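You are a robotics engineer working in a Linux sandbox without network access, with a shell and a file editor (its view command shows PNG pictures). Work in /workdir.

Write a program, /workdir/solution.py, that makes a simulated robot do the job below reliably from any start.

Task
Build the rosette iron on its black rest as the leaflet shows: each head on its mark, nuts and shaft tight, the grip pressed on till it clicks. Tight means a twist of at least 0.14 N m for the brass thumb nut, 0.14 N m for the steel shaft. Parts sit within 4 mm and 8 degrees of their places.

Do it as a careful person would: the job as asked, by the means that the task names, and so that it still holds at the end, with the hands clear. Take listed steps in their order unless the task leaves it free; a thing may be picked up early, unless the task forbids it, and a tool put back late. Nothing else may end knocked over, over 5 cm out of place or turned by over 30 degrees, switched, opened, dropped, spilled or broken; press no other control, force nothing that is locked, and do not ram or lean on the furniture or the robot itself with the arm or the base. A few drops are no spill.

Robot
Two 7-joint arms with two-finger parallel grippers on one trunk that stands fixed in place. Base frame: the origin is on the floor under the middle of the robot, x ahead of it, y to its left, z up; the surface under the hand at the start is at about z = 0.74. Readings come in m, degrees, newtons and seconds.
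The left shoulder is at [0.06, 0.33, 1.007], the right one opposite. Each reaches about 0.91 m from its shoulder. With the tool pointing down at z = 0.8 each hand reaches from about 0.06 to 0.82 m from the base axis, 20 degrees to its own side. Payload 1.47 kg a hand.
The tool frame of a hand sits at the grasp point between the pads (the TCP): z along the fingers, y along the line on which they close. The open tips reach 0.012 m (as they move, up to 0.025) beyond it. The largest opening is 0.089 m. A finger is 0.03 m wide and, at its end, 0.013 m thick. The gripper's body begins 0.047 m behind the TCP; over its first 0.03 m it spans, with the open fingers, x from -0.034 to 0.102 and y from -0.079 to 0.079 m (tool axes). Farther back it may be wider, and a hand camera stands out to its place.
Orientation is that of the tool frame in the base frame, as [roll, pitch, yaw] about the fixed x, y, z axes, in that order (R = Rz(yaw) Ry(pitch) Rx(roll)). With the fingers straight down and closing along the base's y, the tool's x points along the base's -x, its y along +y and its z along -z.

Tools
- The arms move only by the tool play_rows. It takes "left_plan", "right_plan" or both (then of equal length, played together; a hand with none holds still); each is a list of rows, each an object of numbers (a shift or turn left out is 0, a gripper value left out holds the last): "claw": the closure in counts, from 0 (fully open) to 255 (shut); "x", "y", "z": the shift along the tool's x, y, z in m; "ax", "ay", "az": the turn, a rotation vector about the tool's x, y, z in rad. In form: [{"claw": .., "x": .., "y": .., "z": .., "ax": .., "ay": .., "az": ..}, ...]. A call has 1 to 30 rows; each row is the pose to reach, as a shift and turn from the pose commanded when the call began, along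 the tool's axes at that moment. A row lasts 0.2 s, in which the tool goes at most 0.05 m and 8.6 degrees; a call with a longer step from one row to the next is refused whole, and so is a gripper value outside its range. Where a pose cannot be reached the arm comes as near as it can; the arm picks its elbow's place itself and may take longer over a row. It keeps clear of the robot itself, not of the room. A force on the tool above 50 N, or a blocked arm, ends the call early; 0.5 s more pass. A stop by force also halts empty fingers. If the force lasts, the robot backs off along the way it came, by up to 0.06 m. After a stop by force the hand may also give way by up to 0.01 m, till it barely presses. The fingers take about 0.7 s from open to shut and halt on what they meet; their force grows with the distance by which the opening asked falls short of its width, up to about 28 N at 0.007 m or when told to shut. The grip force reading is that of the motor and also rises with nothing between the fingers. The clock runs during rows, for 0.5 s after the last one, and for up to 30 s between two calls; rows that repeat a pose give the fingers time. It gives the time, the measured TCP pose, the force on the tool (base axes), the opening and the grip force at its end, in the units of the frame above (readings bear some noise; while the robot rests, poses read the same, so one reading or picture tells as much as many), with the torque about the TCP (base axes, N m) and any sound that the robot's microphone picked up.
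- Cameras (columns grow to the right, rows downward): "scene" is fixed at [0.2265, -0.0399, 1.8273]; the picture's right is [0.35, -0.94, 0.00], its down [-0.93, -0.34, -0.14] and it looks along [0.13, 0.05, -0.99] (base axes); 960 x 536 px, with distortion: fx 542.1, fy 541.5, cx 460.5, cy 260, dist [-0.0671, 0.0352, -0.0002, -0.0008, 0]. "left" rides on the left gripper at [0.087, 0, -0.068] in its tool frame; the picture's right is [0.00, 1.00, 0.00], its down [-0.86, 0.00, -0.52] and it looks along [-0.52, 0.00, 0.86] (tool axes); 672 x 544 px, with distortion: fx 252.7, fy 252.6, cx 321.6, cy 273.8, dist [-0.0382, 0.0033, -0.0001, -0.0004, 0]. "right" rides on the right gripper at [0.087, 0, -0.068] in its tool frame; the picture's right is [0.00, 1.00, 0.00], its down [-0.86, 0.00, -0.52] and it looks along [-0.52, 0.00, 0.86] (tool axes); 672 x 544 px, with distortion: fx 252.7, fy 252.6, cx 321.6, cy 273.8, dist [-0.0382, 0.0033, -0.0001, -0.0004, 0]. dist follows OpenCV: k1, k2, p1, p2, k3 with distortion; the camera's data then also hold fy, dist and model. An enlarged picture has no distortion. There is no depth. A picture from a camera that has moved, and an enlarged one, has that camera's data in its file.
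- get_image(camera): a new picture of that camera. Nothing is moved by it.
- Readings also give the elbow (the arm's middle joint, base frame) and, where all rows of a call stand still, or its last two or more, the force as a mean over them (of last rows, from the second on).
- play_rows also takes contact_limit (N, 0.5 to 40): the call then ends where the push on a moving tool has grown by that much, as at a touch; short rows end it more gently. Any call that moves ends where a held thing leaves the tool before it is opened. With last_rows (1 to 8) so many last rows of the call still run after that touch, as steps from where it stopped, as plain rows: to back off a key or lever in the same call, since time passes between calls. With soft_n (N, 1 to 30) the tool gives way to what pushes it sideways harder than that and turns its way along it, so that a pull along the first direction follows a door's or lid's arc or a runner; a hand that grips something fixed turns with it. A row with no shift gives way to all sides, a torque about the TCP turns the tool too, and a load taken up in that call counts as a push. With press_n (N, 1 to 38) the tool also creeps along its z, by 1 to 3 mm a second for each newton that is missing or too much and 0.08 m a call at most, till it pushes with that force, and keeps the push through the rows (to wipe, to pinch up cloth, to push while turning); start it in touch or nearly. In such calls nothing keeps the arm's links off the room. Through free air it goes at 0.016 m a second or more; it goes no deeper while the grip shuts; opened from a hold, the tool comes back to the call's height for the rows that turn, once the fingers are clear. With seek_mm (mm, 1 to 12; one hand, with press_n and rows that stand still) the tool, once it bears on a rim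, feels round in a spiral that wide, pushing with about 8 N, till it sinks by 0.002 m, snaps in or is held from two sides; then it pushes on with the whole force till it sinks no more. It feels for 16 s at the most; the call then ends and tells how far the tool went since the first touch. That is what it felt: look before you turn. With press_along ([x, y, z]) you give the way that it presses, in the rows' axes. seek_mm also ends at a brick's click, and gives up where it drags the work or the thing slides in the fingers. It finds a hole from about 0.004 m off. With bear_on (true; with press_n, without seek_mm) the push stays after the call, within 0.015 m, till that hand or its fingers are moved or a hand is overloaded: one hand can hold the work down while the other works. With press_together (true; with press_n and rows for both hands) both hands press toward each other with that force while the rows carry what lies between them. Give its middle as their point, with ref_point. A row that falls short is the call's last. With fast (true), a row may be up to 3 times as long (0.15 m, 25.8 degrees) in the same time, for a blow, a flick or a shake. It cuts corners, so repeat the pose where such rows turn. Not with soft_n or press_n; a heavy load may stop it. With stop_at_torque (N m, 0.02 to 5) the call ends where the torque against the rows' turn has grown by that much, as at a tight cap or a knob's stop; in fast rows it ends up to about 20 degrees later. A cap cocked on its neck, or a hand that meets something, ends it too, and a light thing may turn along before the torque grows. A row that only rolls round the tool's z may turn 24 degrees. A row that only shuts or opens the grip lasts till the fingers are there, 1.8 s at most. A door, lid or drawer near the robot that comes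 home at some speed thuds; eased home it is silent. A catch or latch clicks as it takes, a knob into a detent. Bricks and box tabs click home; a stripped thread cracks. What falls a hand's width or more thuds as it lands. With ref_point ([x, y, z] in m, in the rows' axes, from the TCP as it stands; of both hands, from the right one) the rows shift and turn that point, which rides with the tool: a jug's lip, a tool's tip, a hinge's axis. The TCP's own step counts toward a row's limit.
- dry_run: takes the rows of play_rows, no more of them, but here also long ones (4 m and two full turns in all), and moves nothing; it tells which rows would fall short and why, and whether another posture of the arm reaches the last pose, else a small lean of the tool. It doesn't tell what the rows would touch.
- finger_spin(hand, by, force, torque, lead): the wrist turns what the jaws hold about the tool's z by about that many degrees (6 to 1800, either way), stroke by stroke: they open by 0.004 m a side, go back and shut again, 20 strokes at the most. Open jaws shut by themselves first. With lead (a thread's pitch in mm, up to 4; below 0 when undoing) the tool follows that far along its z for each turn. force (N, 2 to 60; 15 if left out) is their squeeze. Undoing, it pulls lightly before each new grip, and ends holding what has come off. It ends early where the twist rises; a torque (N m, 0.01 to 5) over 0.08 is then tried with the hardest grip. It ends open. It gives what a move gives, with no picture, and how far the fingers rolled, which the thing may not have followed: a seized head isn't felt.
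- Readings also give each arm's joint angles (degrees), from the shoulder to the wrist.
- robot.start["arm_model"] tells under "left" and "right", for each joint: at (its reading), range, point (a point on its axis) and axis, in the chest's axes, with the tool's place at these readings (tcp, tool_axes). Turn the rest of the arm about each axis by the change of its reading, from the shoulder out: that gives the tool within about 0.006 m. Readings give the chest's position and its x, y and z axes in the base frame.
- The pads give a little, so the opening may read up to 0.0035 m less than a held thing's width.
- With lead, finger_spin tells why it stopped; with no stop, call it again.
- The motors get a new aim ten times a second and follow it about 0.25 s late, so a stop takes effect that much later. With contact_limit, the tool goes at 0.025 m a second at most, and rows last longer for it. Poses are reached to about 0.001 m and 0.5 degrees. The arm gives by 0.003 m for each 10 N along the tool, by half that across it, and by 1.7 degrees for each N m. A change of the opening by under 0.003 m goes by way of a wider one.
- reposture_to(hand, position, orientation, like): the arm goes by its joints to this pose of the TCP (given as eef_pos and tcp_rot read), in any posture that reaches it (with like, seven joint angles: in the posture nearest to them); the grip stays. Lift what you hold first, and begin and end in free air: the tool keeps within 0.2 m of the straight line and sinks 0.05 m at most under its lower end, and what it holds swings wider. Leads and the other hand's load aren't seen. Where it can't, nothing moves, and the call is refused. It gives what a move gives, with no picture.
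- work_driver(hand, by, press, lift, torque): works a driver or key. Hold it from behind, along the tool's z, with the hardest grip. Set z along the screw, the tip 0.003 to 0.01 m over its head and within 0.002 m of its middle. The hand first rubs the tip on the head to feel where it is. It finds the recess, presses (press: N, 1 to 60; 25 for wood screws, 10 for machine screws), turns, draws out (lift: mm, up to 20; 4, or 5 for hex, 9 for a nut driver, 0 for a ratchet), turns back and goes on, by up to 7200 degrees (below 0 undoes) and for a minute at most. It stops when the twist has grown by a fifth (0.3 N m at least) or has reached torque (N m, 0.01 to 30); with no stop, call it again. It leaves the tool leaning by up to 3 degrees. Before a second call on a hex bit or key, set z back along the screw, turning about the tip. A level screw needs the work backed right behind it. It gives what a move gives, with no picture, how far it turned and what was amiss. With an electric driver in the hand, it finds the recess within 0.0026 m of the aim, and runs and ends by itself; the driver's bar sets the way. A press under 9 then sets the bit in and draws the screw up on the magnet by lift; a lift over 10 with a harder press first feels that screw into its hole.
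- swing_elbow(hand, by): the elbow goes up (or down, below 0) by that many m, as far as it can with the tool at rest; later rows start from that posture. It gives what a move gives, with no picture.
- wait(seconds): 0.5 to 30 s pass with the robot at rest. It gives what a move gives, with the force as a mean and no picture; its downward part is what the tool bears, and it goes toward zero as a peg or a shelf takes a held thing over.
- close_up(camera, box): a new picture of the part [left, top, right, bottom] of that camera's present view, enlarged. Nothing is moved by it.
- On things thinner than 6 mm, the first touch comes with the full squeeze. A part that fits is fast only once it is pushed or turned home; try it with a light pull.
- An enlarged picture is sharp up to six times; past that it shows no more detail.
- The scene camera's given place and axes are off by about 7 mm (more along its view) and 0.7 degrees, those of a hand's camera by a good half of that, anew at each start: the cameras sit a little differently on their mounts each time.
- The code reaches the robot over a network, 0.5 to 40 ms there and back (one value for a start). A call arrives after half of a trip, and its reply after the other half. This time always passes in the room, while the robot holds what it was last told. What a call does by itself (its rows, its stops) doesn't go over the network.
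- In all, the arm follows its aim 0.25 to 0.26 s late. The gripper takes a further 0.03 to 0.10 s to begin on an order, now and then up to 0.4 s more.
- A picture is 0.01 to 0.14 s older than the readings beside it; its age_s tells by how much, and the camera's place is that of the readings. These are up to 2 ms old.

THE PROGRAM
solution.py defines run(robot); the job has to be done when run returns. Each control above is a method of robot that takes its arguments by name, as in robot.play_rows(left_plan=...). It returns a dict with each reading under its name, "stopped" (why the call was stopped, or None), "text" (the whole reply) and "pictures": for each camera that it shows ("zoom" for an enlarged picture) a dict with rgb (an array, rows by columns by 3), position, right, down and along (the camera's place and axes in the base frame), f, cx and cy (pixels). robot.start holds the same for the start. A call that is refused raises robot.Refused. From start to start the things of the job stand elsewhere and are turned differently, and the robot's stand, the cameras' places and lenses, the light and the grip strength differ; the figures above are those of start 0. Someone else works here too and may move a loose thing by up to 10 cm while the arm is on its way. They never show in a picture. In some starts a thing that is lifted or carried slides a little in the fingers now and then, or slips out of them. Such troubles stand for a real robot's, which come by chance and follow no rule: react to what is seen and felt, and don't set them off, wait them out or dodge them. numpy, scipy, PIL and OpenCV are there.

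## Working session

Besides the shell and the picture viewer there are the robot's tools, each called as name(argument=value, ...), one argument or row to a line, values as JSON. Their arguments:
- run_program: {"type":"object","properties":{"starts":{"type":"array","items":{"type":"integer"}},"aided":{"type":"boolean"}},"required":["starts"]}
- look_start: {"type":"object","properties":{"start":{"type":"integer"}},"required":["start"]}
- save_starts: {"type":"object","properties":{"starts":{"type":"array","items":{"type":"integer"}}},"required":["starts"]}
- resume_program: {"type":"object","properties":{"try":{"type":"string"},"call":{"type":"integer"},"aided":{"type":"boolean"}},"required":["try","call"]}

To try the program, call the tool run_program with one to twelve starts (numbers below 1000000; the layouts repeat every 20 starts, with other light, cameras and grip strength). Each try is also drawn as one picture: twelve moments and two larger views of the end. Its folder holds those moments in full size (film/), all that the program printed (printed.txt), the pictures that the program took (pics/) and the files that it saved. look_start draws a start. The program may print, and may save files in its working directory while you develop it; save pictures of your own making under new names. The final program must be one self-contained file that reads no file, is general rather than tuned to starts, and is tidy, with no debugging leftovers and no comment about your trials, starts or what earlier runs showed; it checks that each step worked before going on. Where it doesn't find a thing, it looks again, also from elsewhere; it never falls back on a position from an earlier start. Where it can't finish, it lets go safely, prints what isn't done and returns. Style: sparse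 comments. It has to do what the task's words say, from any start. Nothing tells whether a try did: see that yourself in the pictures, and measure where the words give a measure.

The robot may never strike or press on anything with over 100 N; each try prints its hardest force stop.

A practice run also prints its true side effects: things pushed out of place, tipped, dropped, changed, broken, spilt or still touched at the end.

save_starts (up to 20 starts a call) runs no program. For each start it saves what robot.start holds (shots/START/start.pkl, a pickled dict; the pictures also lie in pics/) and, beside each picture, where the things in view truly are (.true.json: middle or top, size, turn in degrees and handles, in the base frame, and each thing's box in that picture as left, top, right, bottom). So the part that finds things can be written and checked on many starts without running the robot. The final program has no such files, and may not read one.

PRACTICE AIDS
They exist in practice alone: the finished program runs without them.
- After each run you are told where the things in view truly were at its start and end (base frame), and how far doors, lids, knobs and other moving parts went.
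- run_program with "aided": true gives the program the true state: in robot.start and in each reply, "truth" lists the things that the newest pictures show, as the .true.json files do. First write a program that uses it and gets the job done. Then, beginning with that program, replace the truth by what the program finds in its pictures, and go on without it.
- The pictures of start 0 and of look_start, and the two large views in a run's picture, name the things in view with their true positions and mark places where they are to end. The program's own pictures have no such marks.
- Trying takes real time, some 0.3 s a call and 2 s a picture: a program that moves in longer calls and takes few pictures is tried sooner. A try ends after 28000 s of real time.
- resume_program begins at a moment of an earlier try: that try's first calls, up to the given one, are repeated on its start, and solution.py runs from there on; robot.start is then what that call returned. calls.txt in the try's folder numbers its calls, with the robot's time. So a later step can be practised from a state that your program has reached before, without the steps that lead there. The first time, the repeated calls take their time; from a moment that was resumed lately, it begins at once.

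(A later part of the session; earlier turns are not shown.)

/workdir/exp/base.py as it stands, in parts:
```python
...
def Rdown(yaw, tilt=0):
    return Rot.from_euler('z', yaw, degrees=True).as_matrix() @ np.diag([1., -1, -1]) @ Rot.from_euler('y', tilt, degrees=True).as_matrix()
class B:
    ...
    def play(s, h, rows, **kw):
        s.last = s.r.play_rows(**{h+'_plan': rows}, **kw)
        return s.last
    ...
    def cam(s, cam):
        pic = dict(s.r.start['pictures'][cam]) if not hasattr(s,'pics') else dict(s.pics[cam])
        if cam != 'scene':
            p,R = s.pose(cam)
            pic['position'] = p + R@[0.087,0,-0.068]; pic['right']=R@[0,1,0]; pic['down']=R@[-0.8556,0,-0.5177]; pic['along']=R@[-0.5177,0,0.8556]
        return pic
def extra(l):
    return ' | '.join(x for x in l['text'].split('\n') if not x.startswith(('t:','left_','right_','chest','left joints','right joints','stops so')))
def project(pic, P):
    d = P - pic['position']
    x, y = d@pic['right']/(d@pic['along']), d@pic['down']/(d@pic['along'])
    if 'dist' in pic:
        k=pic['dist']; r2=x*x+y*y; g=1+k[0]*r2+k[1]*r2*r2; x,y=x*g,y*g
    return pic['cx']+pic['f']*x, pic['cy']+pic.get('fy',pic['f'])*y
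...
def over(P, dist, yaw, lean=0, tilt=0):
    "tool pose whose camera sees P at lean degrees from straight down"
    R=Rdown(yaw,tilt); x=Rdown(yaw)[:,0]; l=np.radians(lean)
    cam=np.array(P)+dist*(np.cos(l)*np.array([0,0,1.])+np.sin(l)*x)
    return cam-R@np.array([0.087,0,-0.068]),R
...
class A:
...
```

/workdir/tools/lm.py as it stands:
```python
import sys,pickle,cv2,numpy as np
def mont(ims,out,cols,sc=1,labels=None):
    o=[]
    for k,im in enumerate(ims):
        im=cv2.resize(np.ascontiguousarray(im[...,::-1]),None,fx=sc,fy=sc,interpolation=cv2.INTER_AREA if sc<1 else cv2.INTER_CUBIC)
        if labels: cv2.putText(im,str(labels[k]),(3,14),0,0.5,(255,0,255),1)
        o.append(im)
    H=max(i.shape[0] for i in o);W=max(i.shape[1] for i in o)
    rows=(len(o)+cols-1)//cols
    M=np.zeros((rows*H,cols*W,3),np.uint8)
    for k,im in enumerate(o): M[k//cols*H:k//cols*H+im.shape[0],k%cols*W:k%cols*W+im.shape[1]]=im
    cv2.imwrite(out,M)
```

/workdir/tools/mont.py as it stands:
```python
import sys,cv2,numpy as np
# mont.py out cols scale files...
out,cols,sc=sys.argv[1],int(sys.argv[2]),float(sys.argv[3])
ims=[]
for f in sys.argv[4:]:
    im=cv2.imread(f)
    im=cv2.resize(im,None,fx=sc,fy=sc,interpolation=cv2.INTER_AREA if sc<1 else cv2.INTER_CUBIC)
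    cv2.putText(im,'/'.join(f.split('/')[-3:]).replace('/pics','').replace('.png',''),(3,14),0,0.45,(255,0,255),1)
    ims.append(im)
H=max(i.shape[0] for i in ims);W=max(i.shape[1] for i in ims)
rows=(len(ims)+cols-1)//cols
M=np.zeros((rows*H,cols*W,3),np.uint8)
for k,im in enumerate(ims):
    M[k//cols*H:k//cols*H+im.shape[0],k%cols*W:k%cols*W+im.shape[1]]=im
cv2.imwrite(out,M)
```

View /workdir/v/a.png

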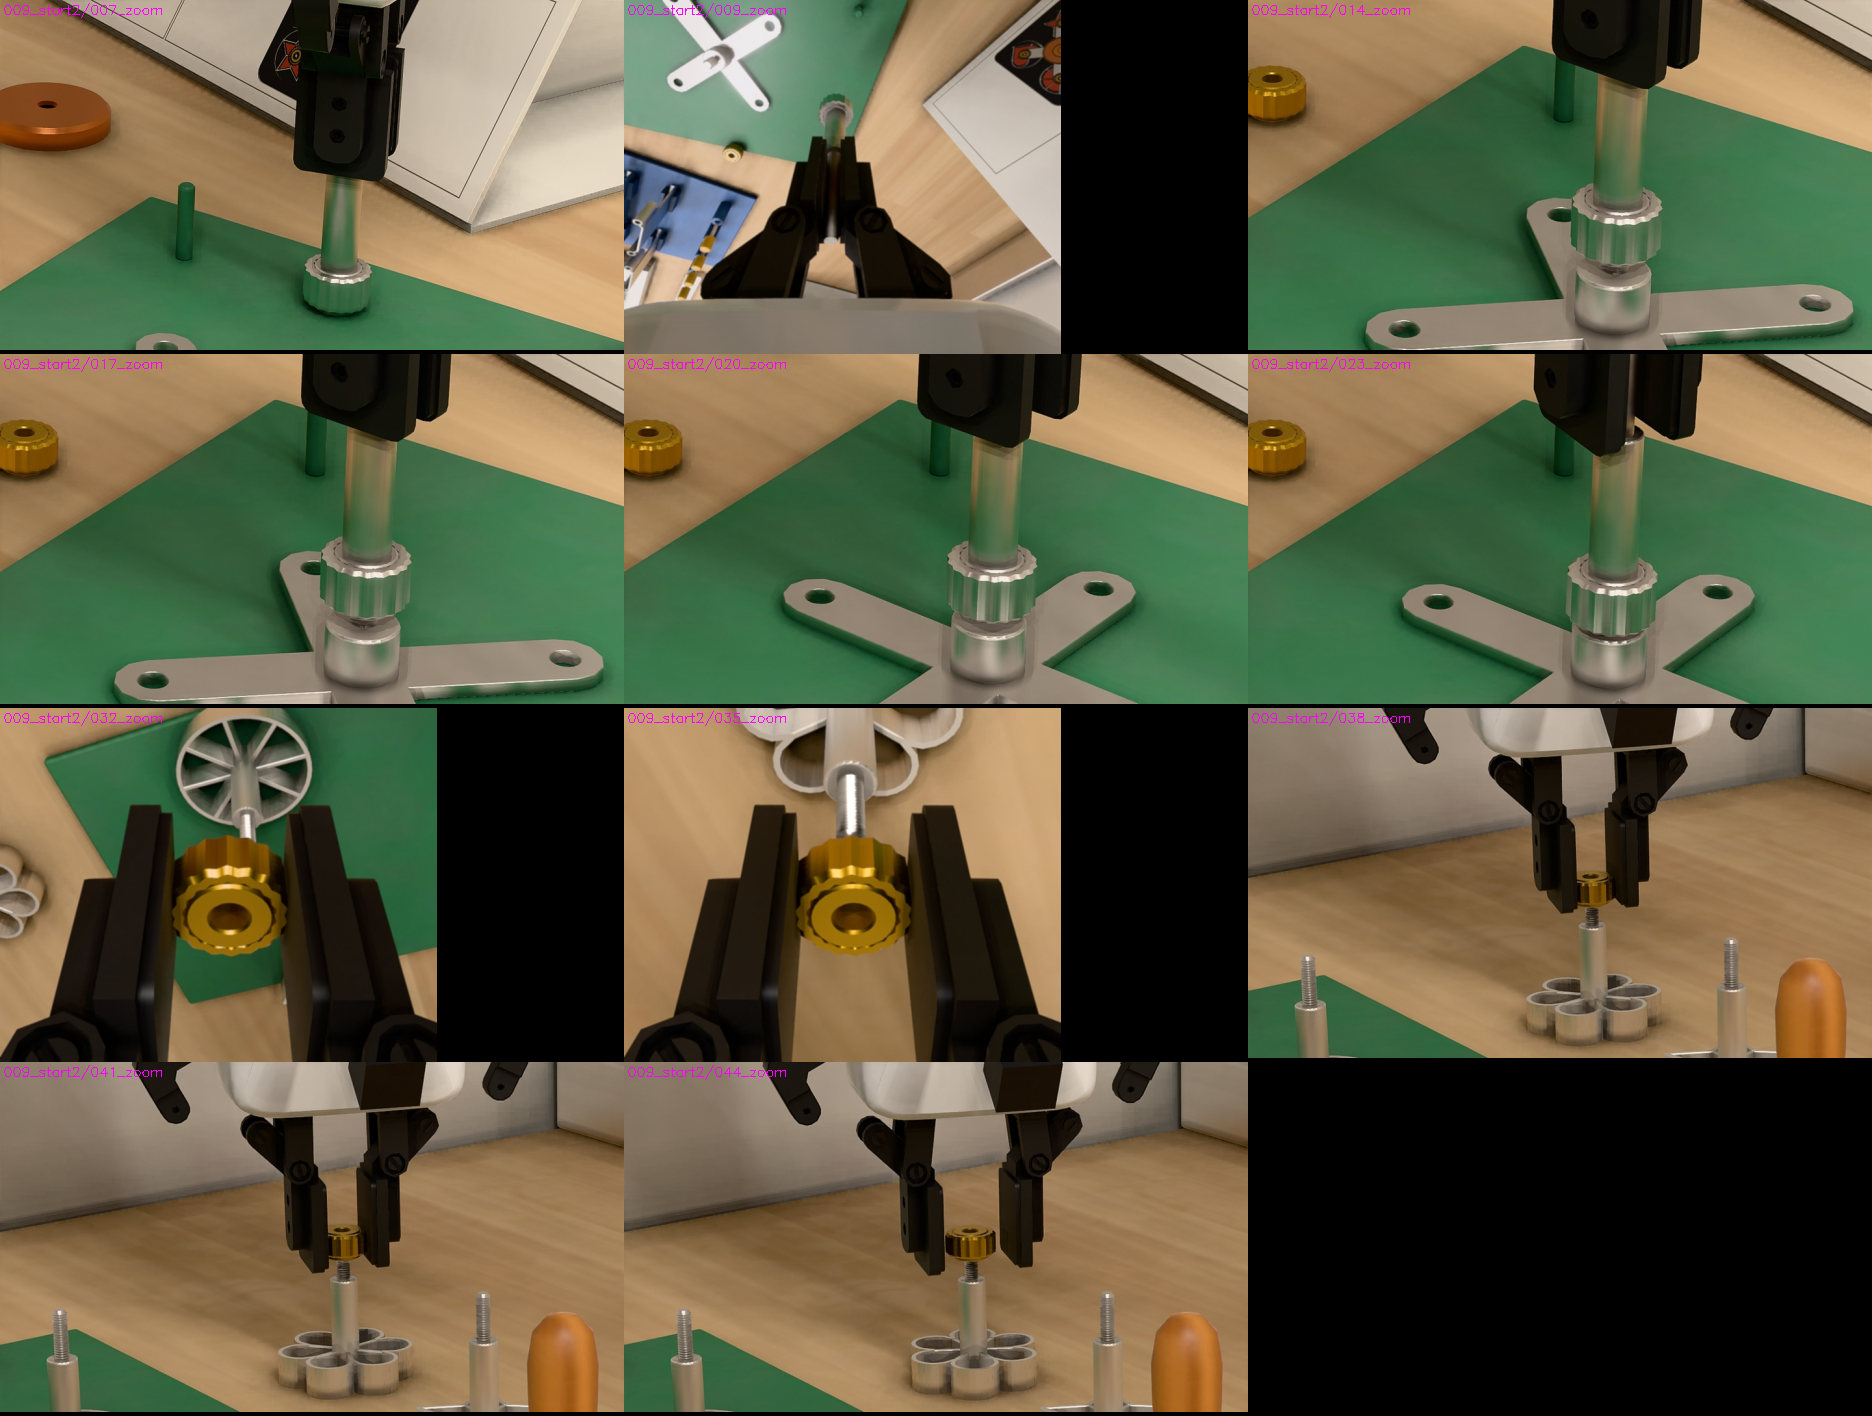

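```bash
cd /workdir; cat > tools/ortho0.py <<'EOF'
import sys; sys.path.insert(0,'tools'); sys.path.insert(0,'exp')
from lm import *
import json
def proj(pic,P):
    d=P-pic['position']; z=d@pic['along']; x,y=d@pic['right']/z,d@pic['down']/z
    if 'dist' in pic:
        k=pic['dist']; r2=np.minimum(x*x+y*y,4); g=1+k[0]*r2+k[1]*r2*r2; x,y=x*g,y*g
    return (pic['cx']+pic['f']*x).astype(np.float32),(pic['cy']+pic.get('fy',pic['f'])*y).astype(np.float32)
REST={0:(.4,-.01),4:(.45,-.01),13:(.4,-.06),12:(.45,.09),14:(.5,.09),8:(.45,.14)}
ims=[]
for s,(rx,ry) in REST.items():
    pic=pickle.load(open(f'shots/{s}/start.pkl','rb'))['pictures']['scene']
    Y,X=np.meshgrid(np.arange(0.8,-0.8,-0.0025),np.arange(0.7,-0.4,-0.0025))
    u,v=proj(pic,np.dstack([X+rx,Y+ry,X*0+0.74])); im=cv2.remap(pic['rgb'],u,v,1)
    for k in range(0,641,40): cv2.line(im,(k,0),(k,440),(0,255,255) if k!=320 else (255,0,0),1)
    for k in range(0,441,40): cv2.line(im,(0,k),(640,k),(0,255,255) if k!=280 else (255,0,0),1)
    ims.append(im)
mont(ims,'v/a.png',3,1,list(REST))
EOF
python3 tools/ortho0.py; python3 tools/mont.py v/b.png 2 1 runs/009_start2/film/0[12]*.png; grep -c leant runs/00*/printed.txt
```

```text
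runs/002_start2/printed.txt:0
runs/003_start2/printed.txt:0
runs/004_start2/printed.txt:0
runs/005_start2/printed.txt:0
runs/006_start2/printed.txt:0
runs/007_start2/printed.txt:0
runs/008_start2/printed.txt:0
runs/009_start2/printed.txt:4
```

View /workdir/v/a.png

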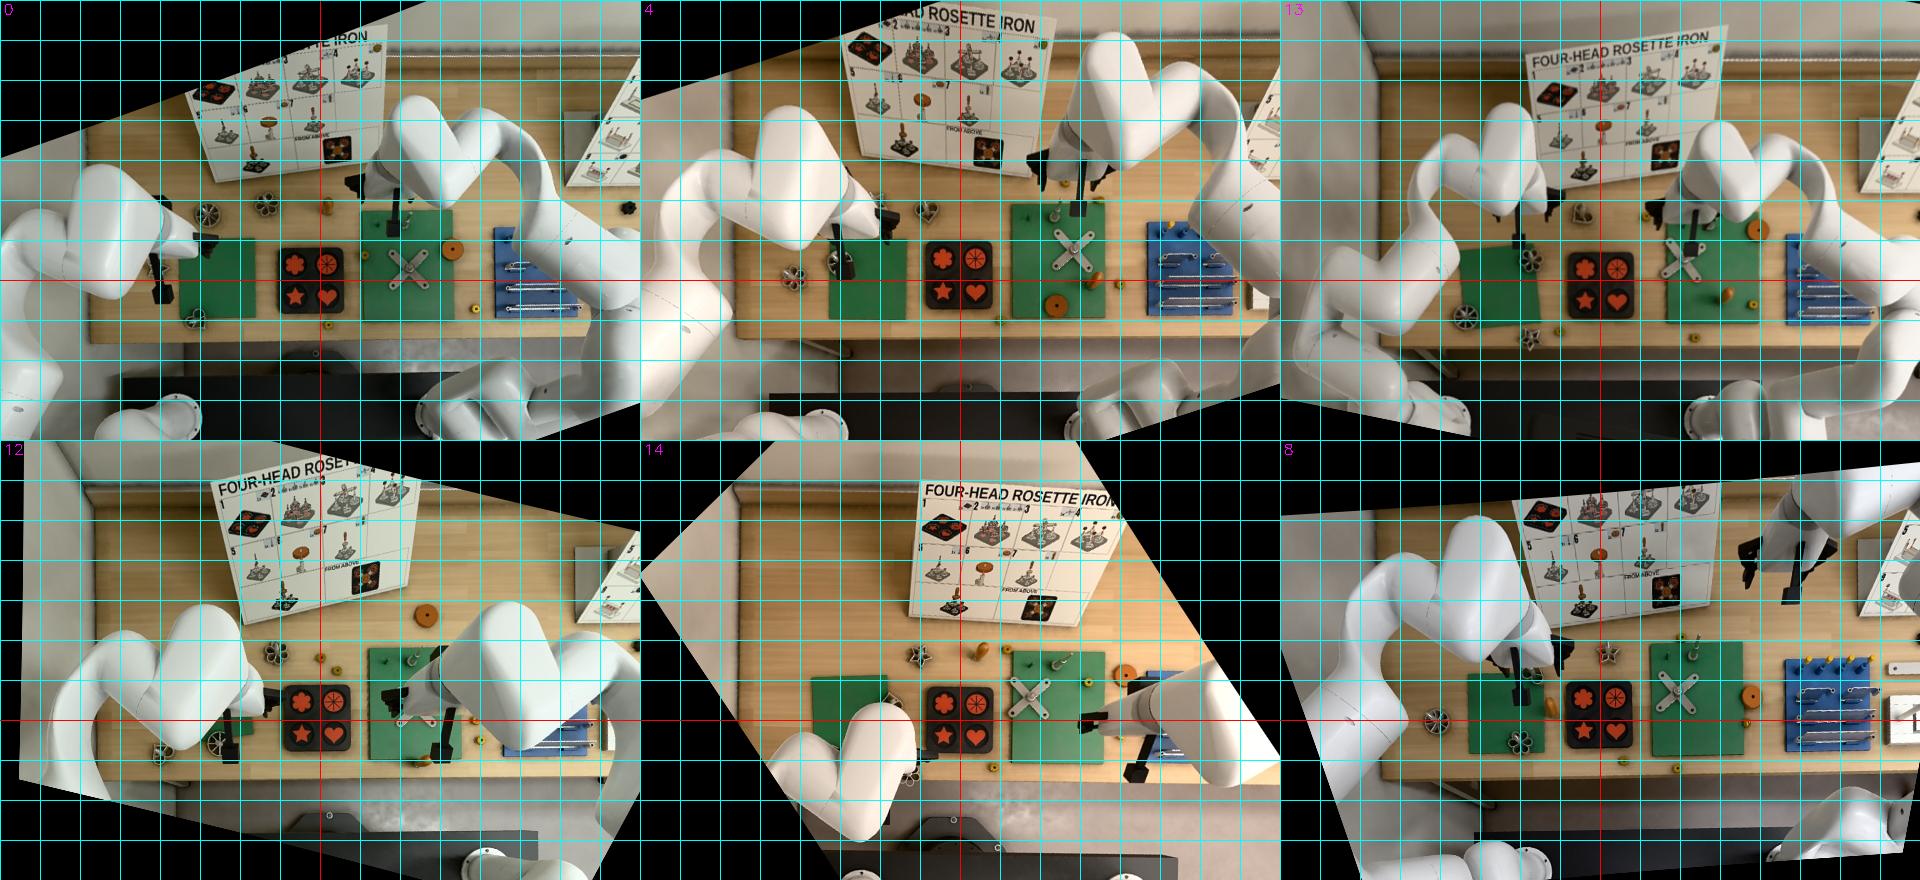

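View /workdir/v/b.png

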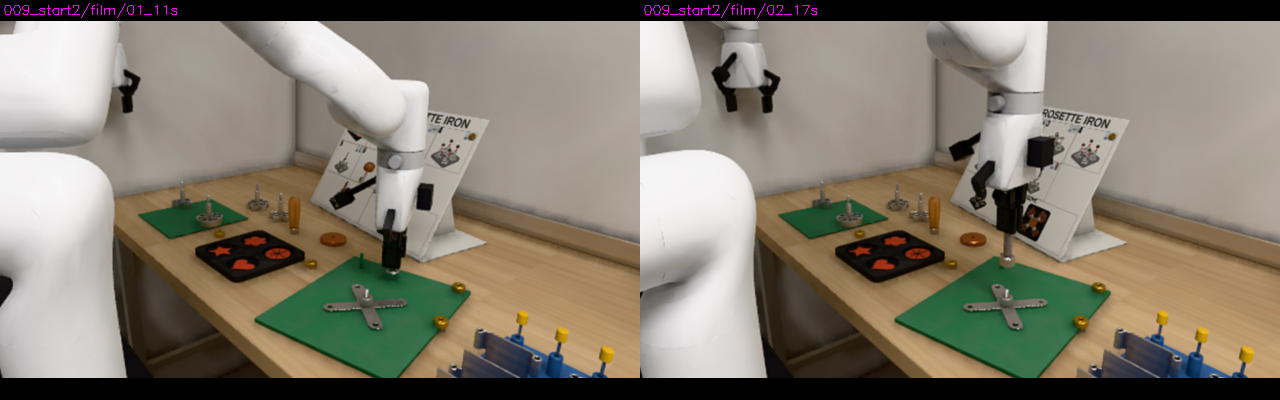

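```bash
cd /workdir; cat > exp/e7.py <<'EOF'
def run(robot):
    b=B(robot); arms={h:A(b,h) for h in ('left','right')}; log=[]; truth={}
    def note(r):
        for t in r.get('truth',[]):
            key=t['name'] if 'nut' not in t['name'] else t['name']+str(np.round(np.array(t['centre'][:2])/0.02))
            truth[key]=t
    def shot(h,tag,P=None,k=2,box=None):
        if box is None:
            pic=b.cam(h); u,v=project(pic,np.array(P)); w,hh=336/k,272/k
            u=np.clip(u,w,672-w); v=np.clip(v,hh,544-hh); box=[int(u-w),int(v-hh),int(u+w),int(v+hh)]
        r=robot.close_up(camera=h,box=box); note(r); pic=dict(r['pictures']['zoom'])
        pic['rgb']=cv2.imencode('.png',pic['rgb'])[1]
        log.append(dict(tag=tag,h=h,pic=pic,truth=r.get('truth'),last={k:v for k,v in b.last.items() if k not in('pictures','truth')}))
    def tilted(a,p,yaw,tilt):
        R=Rdown(yaw,tilt); d=a.R.T@(p-a.p); w=Rot.from_matrix(a.R.T@R).as_rotvec()
        n=int(max(1,np.ceil(np.linalg.norm(d)/0.045),np.ceil(np.degrees(np.linalg.norm(w))/8.3)))
        b.play(a.h,[dict(zip(['x','y','z','ax','ay','az'],map(float,np.r_[d,w]*i/n))) for i in list(range(1,n+1))+[n]])
        a.p,a.R,a.yaw=np.array(p),R,yaw
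        e=extra(b.last)
        if e: print(a.h,p,yaw,e,b.last[a.h+'_elbow'])
    note(robot.start)
    if 'black iron rest' not in truth: note(robot.get_image(camera='right')); note(robot.get_image(camera='left'))
    rest=np.array(truth['black iron rest']['centre']) if 'black iron rest' in truth else np.array([0.45,(arms['left'].p[1]+arms['right'].p[1])/2,0.746])
    park={'left':[0.33,rest[1]+0.3,1.08],'right':[0.33,rest[1]-0.36,1.08]}
    tilted(arms['left'],park['left'],240,0)
    for h,sg in (('right',-1),('left',1)):
        a=arms[h]; y0=180+sg*60
        for dx,dy in ((-0.03,0.33),(0.17,0.33),(0.17,0.11),(-0.03,0.11)):
            p,R=over(rest+[dx,sg*dy,0],0.38,180+sg*180-sg*30,0,12)
            if abs(a.yaw-(180+sg*150))>100: tilted(a,(p+a.p)/2,180+sg*80,0)
            tilted(a,p,180+sg*150,12); shot(h,'survey',box=[156,20,492,292])
        if 'black iron rest' in truth: rest=np.array(truth['black iron rest']['centre'])
        for yaw,lean,tilt,d in ((190,0,22,0.27),(170,28,-5,0.25),(100,12,10,0.25),(30,0,22,0.27),(30,28,-5,0.25)):
            p,R=over(rest,d,180+sg*yaw,lean,tilt); tilted(a,p,180+sg*yaw,tilt); shot(h,'rest',rest,1.9)
        for n,t in list(truth.items()):
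            P=np.array(t['centre'])
            if not any(w in n for w in ('head','nut','cross','guard','shaft','grip')) or (P[1]-rest[1])*sg<0: continue
            z=0.92 if ('shaft' in n or 'grip' in n) else 0.895
            for yaw in ((40,120) if abs(a.yaw-180)<80 else (120,40)):
                tilted(a,np.r_[P[:2],z],180+sg*yaw,0); shot(h,t['name'],P,3 if 'cross' in n else 4)
                log[-1]['thing']=t
        tilted(a,park[h],180+sg*60,0)
    pickle.dump(log,open('log.pkl','wb'))
EOF
cat exp/base.py exp/e7.py > solution.py
```

```text
(no output)
```

run_program(
  starts=[20,23,25,29,38,39],
  aided=true,
)

```text
start 20: the program ran to its end; ended at 108 s after 88 calls; force stops 0; side effects: none; picture: runs/010_start20/film.png
truly, at the start (base frame, m): star head middle [0.435, 0.372, 0.773], turned -32.0 degrees; heart head middle [0.297, 0.271, 0.776], turned -48.0 degrees; wheel head middle [0.566, 0.244, 0.773], turned 146.0 degrees; flower head middle [0.591, 0.098, 0.773], turned -45.0 degrees; steel cross middle [0.425, -0.255, 0.763], turned -90.0 degrees; copper splash guard middle [0.473, -0.365, 0.753], turned 144.0 degrees; brass thumb nut middle [0.288, -0.052, 0.746], turned -12.0 degrees; brass thumb nut middle [0.324, -0.424, 0.746], turned 118.0 degrees; brass thumb nut middle [0.46, -0.145, 0.754], turned -10.0 degrees; brass thumb nut middle [0.648, -0.335, 0.746], turned 171.0 degrees; steel shaft middle [0.535, -0.243, 0.799], turned -90.0 degrees; wooden grip middle [0.574, -0.055, 0.782], turned 83.0 degrees; green silicone mat middle [0.41, 0.225, 0.742], turned -90.0 degrees; green drying board middle [0.435, -0.255, 0.759], turned -90.0 degrees; black iron rest middle [0.4, -0.01, 0.746],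 turned -90.0 degrees; iron leaflet middle [0.77, 0.03, 0.873], turned -83.0 degrees
truly, at the end (base frame, m): star head middle [0.435, 0.372, 0.773], turned -32.0 degrees; heart head middle [0.297, 0.271, 0.776], turned -48.0 degrees; wheel head middle [0.566, 0.244, 0.773], turned 146.0 degrees; flower head middle [0.591, 0.098, 0.773], turned -45.0 degrees; steel cross middle [0.425, -0.255, 0.763], turned -90.0 degrees; copper splash guard middle [0.473, -0.365, 0.753], turned 144.0 degrees; brass thumb nut middle [0.288, -0.052, 0.746], turned -12.0 degrees; brass thumb nut middle [0.324, -0.424, 0.746], turned 118.0 degrees; brass thumb nut middle [0.46, -0.145, 0.754], turned -10.0 degrees; brass thumb nut middle [0.648, -0.335, 0.746], turned 171.0 degrees; steel shaft middle [0.535, -0.243, 0.799], turned -90.0 degrees; wooden grip middle [0.574, -0.055, 0.782], turned 83.0 degrees; green silicone mat middle [0.41, 0.225, 0.742], turned -90.0 degrees; short mould wall middle [0.422, -0.525, 0.779], turned -90.0 degrees; yellow mould pin middle [0.496, -0.505, 0.78], turned -90.0 degrees; green drying board middle [0.435, -0.255, 0.759], turned -90.0 degrees
se, trunk or arm so far: 43 N [0.138, -0.3216, 1.2964]
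right [ 0.535 -0.243  0.92 ] 60 hardest press of base, trunk or arm so far: 43 N [0.1398, -0.317, 1.2939]
right [ 0.574 -0.055  0.92 ] 60 hardest press of base, trunk or arm so far: 43 N [0.2151, -0.2587, 1.2534]
right [ 0.574 -0.055  0.92 ] 140 hardest press of base, trunk or arm so far: 43 N [0.2226, -0.2794, 1.2512]
right [0.33, np.float64(-0.37), 1.08] 120 hardest press of base, trunk or arm so far: 43 N [-0.0903, -0.314, 1.2638]
left [0.3085461  0.35548042 1.04139765] 330 hardest press of base, trunk or arm so far: 43 N [-0.0634, 0.3852, 1.2725]
left [0.5085461  0.35548042 1.04139765] 330 hardest press of base, trunk or arm so far: 43 N [0.1226, 0.322, 1.2942]
left [0.5085461  0.13548042 1.04139765] 330 hardest press of base, trunk or arm so far: 43 N [0.0944, 0.31, 1.3048]
left [0.3085461  0.13548042 1.04139765] 330 hardest press of base, trunk or arm so far: 43 N [-0.0692, 0.4311, 1.2584]
left [ 0.34564674 -0.01958395  0.92036072] 370 hardest press of base, trunk or arm so far: 43 N [-0.004, 0.3038, 1.297]
left [ 0.42439601 -0.01430168  0.90657821] 350 hardest press of base, trunk or arm so far: 43 N [0.1648, 0.2678, 1.2783]
left [0.39619845 0.01155968 0.90846258] 280 hardest press of base, trunk or arm so far: 43 N [0.0857, 0.2891, 1.3022]
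left [0.44779745 0.01759587 0.92036072] 210 hardest press of base, trunk or arm so far: 43 N [0.2209, 0.2893, 1.2516]
left [ 0.37854651 -0.02238618  0.90657821] 210 hardest press of base, trunk or arm so far: 43 N [0.0971, 0.2833, 1.2988]
left [0.435 0.372 0.895] 220 hardest press of base, trunk or arm so far: 43 N [0.142, 0.3359, 1.2906]
left [0.435 0.372 0.895] 300 hardest press of base, trunk or arm so far: 43 N [0.1436, 0.3357, 1.2921]
left [0.297 0.271 0.895] 300 hardest press of base, trunk or arm so far: 43 N [-0.0229, 0.3027, 1.293]
left [0.297 0.271 0.895] 220 hardest press of base, trunk or arm so far: 43 N [-0.0175, 0.3363, 1.2956]
left [0.566 0.244 0.895] 220 hardest press of base, trunk or arm so far: 43 N [0.2168, 0.2881, 1.2541]
left [0.566 0.244 0.895] 300 hardest press of base, trunk or arm so far: 43 N [0.2147, 0.2674, 1.2525]
left [0.591 0.098 0.895] 300 hardest press of base, trunk or arm so far: 43 N [0.224, 0.2202, 1.2333]
left [0.591 0.098 0.895] 220 hardest press of base, trunk or arm so far: 43 N [0.2359, 0.2408, 1.2305]
left [0.33, np.float64(0.29), 1.08] 240 hardest press of base, trunk or arm so far: 43 N [-0.0373, 0.3358, 1.2912]

start 23: the program ran to its end; ended at 100 s after 88 calls; force stops 0; side effects: none; picture: runs/010_start23/film.png
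truly, at the start (base frame, m): star head middle [0.466, 0.361, 0.778], turned 46.0 degrees; heart head middle [0.66, 0.415, 0.773], turned -162.0 degrees; wheel head middle [0.491, 0.528, 0.773], turned 123.0 degrees; flower head middle [0.348, 0.302, 0.776], turned 116.0 degrees; steel cross middle [0.475, -0.105, 0.763], turned -90.0 degrees; copper splash guard middle [0.529, -0.268, 0.745], turned 41.0 degrees; brass thumb nut middle [0.372, 0.023, 0.75], turned -178.0 degrees; brass thumb nut middle [0.429, -0.183, 0.754], turned -179.0 degrees; brass thumb nut middle [0.551, -0.185, 0.754], turned -32.0 degrees; brass thumb nut middle [0.667, -0.176, 0.746], turned -91.0 degrees; steel shaft middle [0.585, -0.093, 0.799], turned -90.0 degrees; wooden grip middle [0.587, 0.108, 0.782], turned 126.0 degrees; green silicone mat middle [0.486, 0.352, 0.742], turned -102.0 degrees; green drying board middle [0.485, -0.105, 0.759], turned -90.0 degrees; black iron rest middle [0.45, 0.14, 0.746], turned -90.0 degrees; yellow mould pin middle [0.546, -0.355, 0.78], turned -90.0 degrees
truly, at the end (base frame, m): star head middle [0.466, 0.361, 0.778], turned 46.0 degrees; heart head middle [0.66, 0.415, 0.773], turned -162.0 degrees; wheel head middle [0.491, 0.528, 0.773], turned 123.0 degrees; flower head middle [0.348, 0.302, 0.776], turned 116.0 degrees; steel cross middle [0.475, -0.105, 0.763], turned -90.0 degrees; copper splash guard middle [0.529, -0.268, 0.745], turned 41.0 degrees; brass thumb nut middle [0.372, 0.023, 0.75], turned -178.0 degrees; brass thumb nut middle [0.429, -0.183, 0.754], turned -179.0 degrees; brass thumb nut middle [0.551, -0.185, 0.754], turned -32.0 degrees; brass thumb nut middle [0.667, -0.176, 0.746], turned -91.0 degrees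; steel shaft middle [0.585, -0.093, 0.799], turned -90.0 degrees; wooden grip middle [0.587, 0.108, 0.782], turned 126.0 degrees; short mould wall middle [0.472, -0.375, 0.779], turned -90.0 degrees; long mould wall middle [0.37, -0.43, 0.779], turned -90.0 degrees; yellow mould pin middle [0.546, -0.355, 0.78], turned -90.0 degrees; long mould wall middle [0.42, -0.43, 0.779], turned -90.0 degrees
left [0.3585461  0.50548042 1.04139765] 330 left hand out of reach, approached as far as the arm can: row 6 (row 6: the arm would meet the robot's body; short by 0.003 m and 4.0 degrees) [0.3504, 0.2615, 1.0018]
left [0.5585461  0.50548042 1.04139765] 330 left hand out of reach, approached as far as the arm can: row 1 (row 1: the arm would meet the robot's body; short by 0.037 m and 0.0 degrees) [0.3502, 0.2636, 1.0018]
left [0.5585461  0.28548042 1.04139765] 330 left hand out of reach, approached as far as the arm can: row 3 (row 3: the arm would meet the robot's body; short by 0.02 m and 0.0 degrees) [0.3251, 0.1978, 0.9899]
left [0.39564674 0.13041605 0.92036072] 370 left hand out of reach, approached as far as the arm can: row 4 (row 4: the arm would meet the robot's body; short by 0.039 m and 8.0 degrees) [0.31, 0.2069, 1.1188]
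left [0.47439601 0.13569832 0.90657821] 350 left hand out of reach, approached as far as the arm can: row 1 (row 1: the arm would meet the robot's body; short by 0.018 m and 7.0 degrees) [0.3096, 0.2073, 1.1173]
left [0.466 0.361 0.895] 220 the left wrist leant on something, up to 34 N | stopped in row 6 (left hand): the arm was blocked (hand on something outside); the commanded pose is now the measured one [0.0815, 0.2228, 1.2828]
left [0.466 0.361 0.895] 300 the left wrist leant on something, up to 15 N [0.1233, 0.221, 1.2782]
left [0.491 0.528 0.895] 220 the left wrist leant on something, up to 67 N | stopped in row 4 (left hand): the arm was blocked (hand on something outside); the commanded pose is now the measured one [0.1093, 0.228, 1.2847]
left [0.33, np.float64(0.44), 1.08] 240 the left wrist leant on something, up to 155 N | hardest press of base, trunk or arm so far: 149 N | stopped in row 5 (left hand): the arm was blocked (hand on something outside); the commanded pose is now the measured one [0.0798, 0.2246, 1.2875]

start 25: the program ran to its end; ended at 96 s after 88 calls; force stops 0; side effects: none; picture: runs/010_start25/film.png
truly, at the start (base frame, m): star head middle [0.547, 0.169, 0.773], turned -99.0 degrees; heart head middle [0.455, 0.345, 0.778], turned 71.0 degrees; wheel head middle [0.579, 0.404, 0.773], turned -1.0 degrees; flower head middle [0.363, 0.539, 0.773], turned -103.0 degrees; steel cross middle [0.573, 0.057, 0.759], turned -169.0 degrees; copper splash guard middle [0.439, -0.112, 0.753], turned 48.0 degrees; brass thumb nut middle [0.631, -0.275, 0.746], turned 37.0 degrees; brass thumb nut middle [0.576, -0.189, 0.754], turned -19.0 degrees; brass thumb nut middle [0.638, -0.112, 0.746], turned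 28.0 degrees; brass thumb nut middle [0.361, -0.052, 0.754], turned -86.0 degrees; steel shaft middle [0.552, -0.103, 0.799], turned -91.0 degrees; wooden grip middle [0.266, 0.006, 0.782], turned 81.0 degrees; green drying board middle [0.452, -0.114, 0.759], turned -91.0 degrees; green silicone mat middle [0.404, 0.353, 0.742], turned -85.0 degrees; black iron rest middle [0.4, 0.14, 0.746], turned -90.0 degrees; yellow mould pin middle [0.496, -0.355, 0.78], turned -90.0 degrees
truly, at the end (base frame, m): star head middle [0.547, 0.169, 0.773], turned -99.0 degrees; heart head middle [0.455, 0.345, 0.778], turned 71.0 degrees; wheel head middle [0.579, 0.404, 0.773], turned -1.0 degrees; flower head middle [0.363, 0.539, 0.773], turned -103.0 degrees; steel cross middle [0.573, 0.057, 0.759], turned -169.0 degrees; copper splash guard middle [0.439, -0.112, 0.753], turned 48.0 degrees; brass thumb nut middle [0.631, -0.275, 0.746], turned 37.0 degrees; brass thumb nut middle [0.576, -0.189, 0.754], turned -19.0 degrees; brass thumb nut middle [0.638, -0.112, 0.746], turned 28.0 degrees; brass thumb nut middle [0.361, -0.052, 0.754], turned -86.0 degrees; steel shaft middle [0.552, -0.103, 0.799], turned -91.0 degrees; wooden grip middle [0.266, 0.006, 0.782], turned 81.0 degrees; long mould wall middle [0.32, -0.43, 0.779], turned -90.0 degrees; short mould wall middle [0.422, -0.375, 0.779], turned -90.0 degrees; long mould wall middle [0.37, -0.43, 0.779], turned -90.0 degrees; yellow mould pin middle [0.496, -0.355, 0.78], turned -90.0 degrees
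short by 0.035 m and 7.0 degrees) [0.2621, -0.292, 1.223]
right [0.42439601 0.14430168 0.90657821] 10 right hand out of reach, approached as far as the arm can: row 3 (row 3: joint 1 at its end (1 is at the shoulder); short by 0.005 m and 2.0 degrees) [0.3088, -0.2995, 1.1698]
right [0.37854651 0.15238618 0.90657821] 150 right hand out of reach, approached as far as the arm can: row 4 (row 4: joint 1 at its end (1 is at the shoulder); short by 0.011 m and 4.0 degrees) [0.2874, -0.2975, 1.1955]
left [0.3085461  0.50548042 1.04139765] 330 left hand out of reach, approached as far as the arm can: row 7 (row 7: the arm would meet the robot's body; short by 0.003 m and 4.0 degrees) [0.3511, 0.2762, 0.9992]
left [0.5085461  0.50548042 1.04139765] 330 left hand out of reach, approached as far as the arm can: row 1 (row 1: the arm would meet the robot's body; short by 0.04 m and 0.0 degrees) [0.3551, 0.2754, 1.001]
left [0.5085461  0.28548042 1.04139765] 330 left hand out of reach, approached as far as the arm can: row 3 (row 3: the arm would meet the robot's body; short by 0.041 m and 0.0 degrees) [0.3359, 0.2161, 0.9922]
left [0.3085461  0.28548042 1.04139765] 330 left hand out of reach, approached as far as the arm can: row 2 (row 2: the arm would meet the robot's body; short by 0.043 m and 0.0 degrees) [0.3265, 0.2007, 1.0195]
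left [0.34564674 0.13041605 0.92036072] 370 left hand out of reach, approached as far as the arm can: row 1 (row 1: the arm would meet the robot's body; short by 0.04 m and 8.0 degrees) [0.3265, 0.2007, 1.0195]
left [0.42439601 0.13569832 0.90657821] 350 left hand out of reach, approached as far as the arm can: row 1 (row 1: the arm would meet the robot's body; short by 0.016 m and 7.0 degrees) [0.3265, 0.2007, 1.0195]
left [0.579 0.404 0.895] 300 left hand out of reach, approached as far as the arm can: row 10 (row 10: joint 7 at its end (1 is at the shoulder); short by 0.001 m and 7.0 degrees) [0.3193, 0.2076, 1.0955]
left [0.363 0.539 0.895] 300 the left wrist leant on something, up to 48 N | stopped in row 5 (left hand): the arm was blocked (hand on something outside); the commanded pose is now the measured one [0.34, 0.3233, 1.1102]
left [0.363 0.539 0.895] 220 the left wrist leant on something, up to 22 N [0.342, 0.324, 1.1108]
left [0.33, np.float64(0.44), 1.08] 240 the left wrist leant on something, up to 20 N | stopped in row 3 (left hand): the arm was blocked; the commanded pose is now the measured one [0.3341, 0.3323, 1.1275]

start 29: the program ran to its end; ended at 106 s after 88 calls; force stops 0; side effects: none; picture: runs/010_start29/film.png
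truly, at the start (base frame, m): star head middle [0.654, 0.317, 0.773], turned -98.0 degrees; heart head middle [0.67, 0.419, 0.773], turned -102.0 degrees; wheel head middle [0.492, 0.493, 0.773], turned -102.0 degrees; flower head middle [0.438, 0.221, 0.777], turned 103.0 degrees; steel cross middle [0.514, -0.081, 0.763], turned -17.0 degrees; copper splash guard middle [0.389, -0.235, 0.752], turned 169.0 degrees; brass thumb nut middle [0.391, 0.004, 0.746], turned 13.0 degrees; brass thumb nut middle [0.489, -0.324, 0.746], turned -118.0 degrees; brass thumb nut middle [0.721, -0.153, 0.746], turned 88.0 degrees; brass thumb nut middle [0.735, -0.243, 0.746], turned -17.0 degrees; steel shaft middle [0.635, -0.143, 0.799], turned -90.0 degrees; wooden grip middle [0.633, 0.176, 0.782], turned 11.0 degrees; green silicone mat middle [0.51, 0.325, 0.742], turned -90.0 degrees; black iron rest middle [0.5, 0.09, 0.746], turned -90.0 degrees; green drying board middle [0.535, -0.155, 0.759], turned -90.0 degrees
truly, at the end (base frame, m): star head middle [0.654, 0.317, 0.773], turned -98.0 degrees; heart head middle [0.67, 0.419, 0.773], turned -102.0 degrees; wheel head middle [0.492, 0.493, 0.773], turned -102.0 degrees; flower head middle [0.438, 0.221, 0.777], turned 103.0 degrees; steel cross middle [0.514, -0.081, 0.763], turned -17.0 degrees; copper splash guard middle [0.389, -0.235, 0.752], turned 169.0 degrees; brass thumb nut middle [0.391, 0.004, 0.746], turned 13.0 degrees; brass thumb nut middle [0.489, -0.324, 0.746], turned -118.0 degrees; brass thumb nut middle [0.721, -0.153, 0.746], turned 88.0 degrees; brass thumb nut middle [0.735, -0.243, 0.746], turned -17.0 degrees; steel shaft middle [0.635, -0.143, 0.799], turned -90.0 degrees;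 wooden grip middle [0.633, 0.176, 0.782], turned 11.0 degrees; long mould wall middle [0.42, -0.48, 0.779], turned -90.0 degrees; green silicone mat middle [0.51, 0.325, 0.742], turned -90.0 degrees; short mould wall middle [0.522, -0.425, 0.779], turned -90.0 degrees; long mould wall middle [0.47, -0.48, 0.779], turned -90.0 degrees

start 38: the program ran to its end; ended at 106 s after 90 calls; force stops 0; side effects: pressed on wallx+ with the arm or base; picture: runs/010_start38/film.png
truly, at the start (base frame, m): star head middle [0.316, 0.136, 0.778], turned -73.0 degrees; heart head middle [0.449, 0.328, 0.773], turned -1.0 degrees; wheel head middle [0.596, 0.232, 0.773], turned 72.0 degrees; flower head middle [0.562, 0.06, 0.773], turned 91.0 degrees; steel cross middle [0.481, -0.227, 0.763], turned 102.0 degrees; copper splash guard middle [0.617, -0.416, 0.75], turned 85.0 degrees; brass thumb nut middle [0.562, -0.01, 0.746], turned 105.0 degrees; brass thumb nut middle [0.346, -0.419, 0.754], turned 104.0 degrees; brass thumb nut middle [0.624, -0.347, 0.749], turned -66.0 degrees; brass thumb nut middle [0.392, -0.412, 0.754], turned 149.0 degrees; steel shaft middle [0.574, -0.289, 0.799], turned -89.0 degrees; wooden grip middle [0.464, -0.381, 0.79], turned -173.0 degrees; green drying board middle [0.474, -0.303, 0.759], turned -89.0 degrees; green silicone mat middle [0.385, 0.154, 0.742], turned -100.0 degrees; yellow mould pin middle [0.496, -0.555, 0.78], turned -90.0 degrees; iron leaflet middle [0.753, -0.088, 0.873], turned -96.0 degrees
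truly, at the end (base frame, m): star head middle [0.316, 0.136, 0.778], turned -73.0 degrees; heart head middle [0.449, 0.328, 0.773], turned -1.0 degrees; wheel head middle [0.596, 0.232, 0.773], turned 72.0 degrees; flower head middle [0.562, 0.06, 0.773], turned 91.0 degrees; steel cross middle [0.481, -0.227, 0.763], turned 102.0 degrees; copper splash guard middle [0.617, -0.416, 0.75], turned 85.0 degrees; brass thumb nut middle [0.562, -0.01, 0.746], turned 105.0 degrees; brass thumb nut middle [0.346, -0.419, 0.754], turned 104.0 degrees; brass thumb nut middle [0.624, -0.347, 0.749], turned -66.0 degrees; brass thumb nut middle [0.392, -0.412, 0.754], turned 149.0 degrees; steel shaft middle [0.574, -0.289, 0.799], turned -89.0 degrees; wooden grip middle [0.464, -0.381, 0.79], turned -173.0 degrees; short mould wall middle [0.422, -0.575, 0.779], turned -90.0 degrees; yellow mould pin middle [0.496, -0.555, 0.78], turned -90.0 degrees; black iron rest middle [0.4, -0.06, 0.746], turned -90.0 degrees; long mould wall middle [0.321, -0.63, 0.779], turned -90.0 degrees
left [0.316 0.136 0.895] 220 the left forearm leant on something, up to 303 N | hardest press of base, trunk or arm so far: 299 N | stopped in row 4 (left hand): the arm was blocked (forearm on something outside); the commanded pose is now the measured one [0.2008, 0.4138, 1.2553]
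left [0.316 0.136 0.895] 300 hardest press of base, trunk or arm so far: 299 N [0.1419, 0.3732, 1.2903]
left [0.449 0.328 0.895] 300 the left forearm leant on something, up to 41 N | hardest press of base, trunk or arm so far: 299 N | stopped in row 3 (left hand): the arm was blocked (forearm on something outside); the commanded pose is now the measured one [0.1336, 0.3885, 1.289]
left [0.449 0.328 0.895] 220 the left forearm leant on something, up to 59 N | hardest press of base, trunk or arm so far: 299 N | stopped in row 6 (left hand): the arm was blocked; the commanded pose is now the measured one [0.1413, 0.39, 1.2864]
left [0.596 0.232 0.895] 220 hardest press of base, trunk or arm so far: 299 N [0.2387, 0.351, 1.2474]
left [0.596 0.232 0.895] 300 hardest press of base, trunk or arm so far: 299 N [0.214, 0.3234, 1.2614]
left [0.562 0.06  0.895] 300 hardest press of base, trunk or arm so far: 299 N [0.2961, 0.1973, 1.1278]
left [0.562 0.06  0.895] 220 hardest press of base, trunk or arm so far: 299 N [0.3018, 0.1969, 1.1206]
left [ 0.562 -0.01   0.895] 220 left hand out of reach, approached as far as the arm can: row 1 (row 1: the arm is stretched; short by 0.025 m and 0.0 degrees) | hardest press of base, trunk or arm so far: 299 N [0.2893, 0.1541, 1.0785]
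left [ 0.562 -0.01   0.895] 300 hardest press of base, trunk or arm so far: 299 N [0.2902, 0.1603, 1.0921]
left [0.33, np.float64(0.25044999999999995), 1.08] 240 hardest press of base, trunk or arm so far: 299 N [0.026, 0.3201, 1.3014]

start 39: the program ran to its end; ended at 106 s after 88 calls; force stops 0; side effects: none; picture: runs/010_start39/film.png
truly, at the start (base frame, m): star head middle [0.416, 0.264, 0.778], turned -104.0 degrees; heart head middle [0.514, 0.233, 0.773], turned 161.0 degrees; wheel head middle [0.366, 0.482, 0.777], turned 130.0 degrees; flower head middle [0.56, 0.144, 0.773], turned 161.0 degrees; steel cross middle [0.356, -0.283, 0.762], turned 84.0 degrees; copper splash guard middle [0.45, -0.083, 0.753], turned -47.0 degrees; brass thumb nut middle [0.565, 0.07, 0.746], turned -22.0 degrees; brass thumb nut middle [0.569, -0.006, 0.746], turned 86.0 degrees; brass thumb nut middle [0.281, 0.041, 0.746], turned 169.0 degrees; brass thumb nut middle [0.582, -0.119, 0.75], turned 53.0 degrees; steel shaft middle [0.535, -0.143, 0.799], turned -90.0 degrees; wooden grip middle [0.517, 0.069, 0.782], turned -70.0 degrees; green silicone mat middle [0.417, 0.354, 0.742], turned -109.0 degrees; green drying board middle [0.435, -0.155, 0.759], turned -90.0 degrees; black iron rest middle [0.4, 0.09, 0.746], turned -90.0 degrees; yellow mould pin middle [0.496, -0.405, 0.78], turned -90.0 degrees
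truly, at the end (base frame, m): star head middle [0.416, 0.264, 0.778], turned -104.0 degrees; heart head middle [0.514, 0.233, 0.773], turned 161.0 degrees; wheel head middle [0.366, 0.482, 0.777], turned 130.0 degrees; flower head middle [0.56, 0.144, 0.773], turned 161.0 degrees; steel cross middle [0.356, -0.283, 0.762], turned 84.0 degrees; copper splash guard middle [0.45, -0.083, 0.753], turned -47.0 degrees; brass thumb nut middle [0.565, 0.07, 0.746], turned -22.0 degrees; brass thumb nut middle [0.569, -0.006, 0.746], turned 86.0 degrees; brass thumb nut middle [0.281, 0.041, 0.746], turned 169.0 degrees; brass thumb nut middle [0.582, -0.119, 0.75], turned 53.0 degrees; steel shaft middle [0.535, -0.143, 0.799], turned -90.0 degrees; wooden grip middle [0.517, 0.069, 0.782], turned -70.0 degrees; short mould wall middle [0.422, -0.425, 0.779], turned -90.0 degrees; green silicone mat middle [0.417, 0.354, 0.742], turned -109.0 degrees; yellow mould pin middle [0.496, -0.405, 0.78], turned -90.0 degrees; green drying board middle [0.435, -0.155, 0.759], turned -90.0 degrees
```

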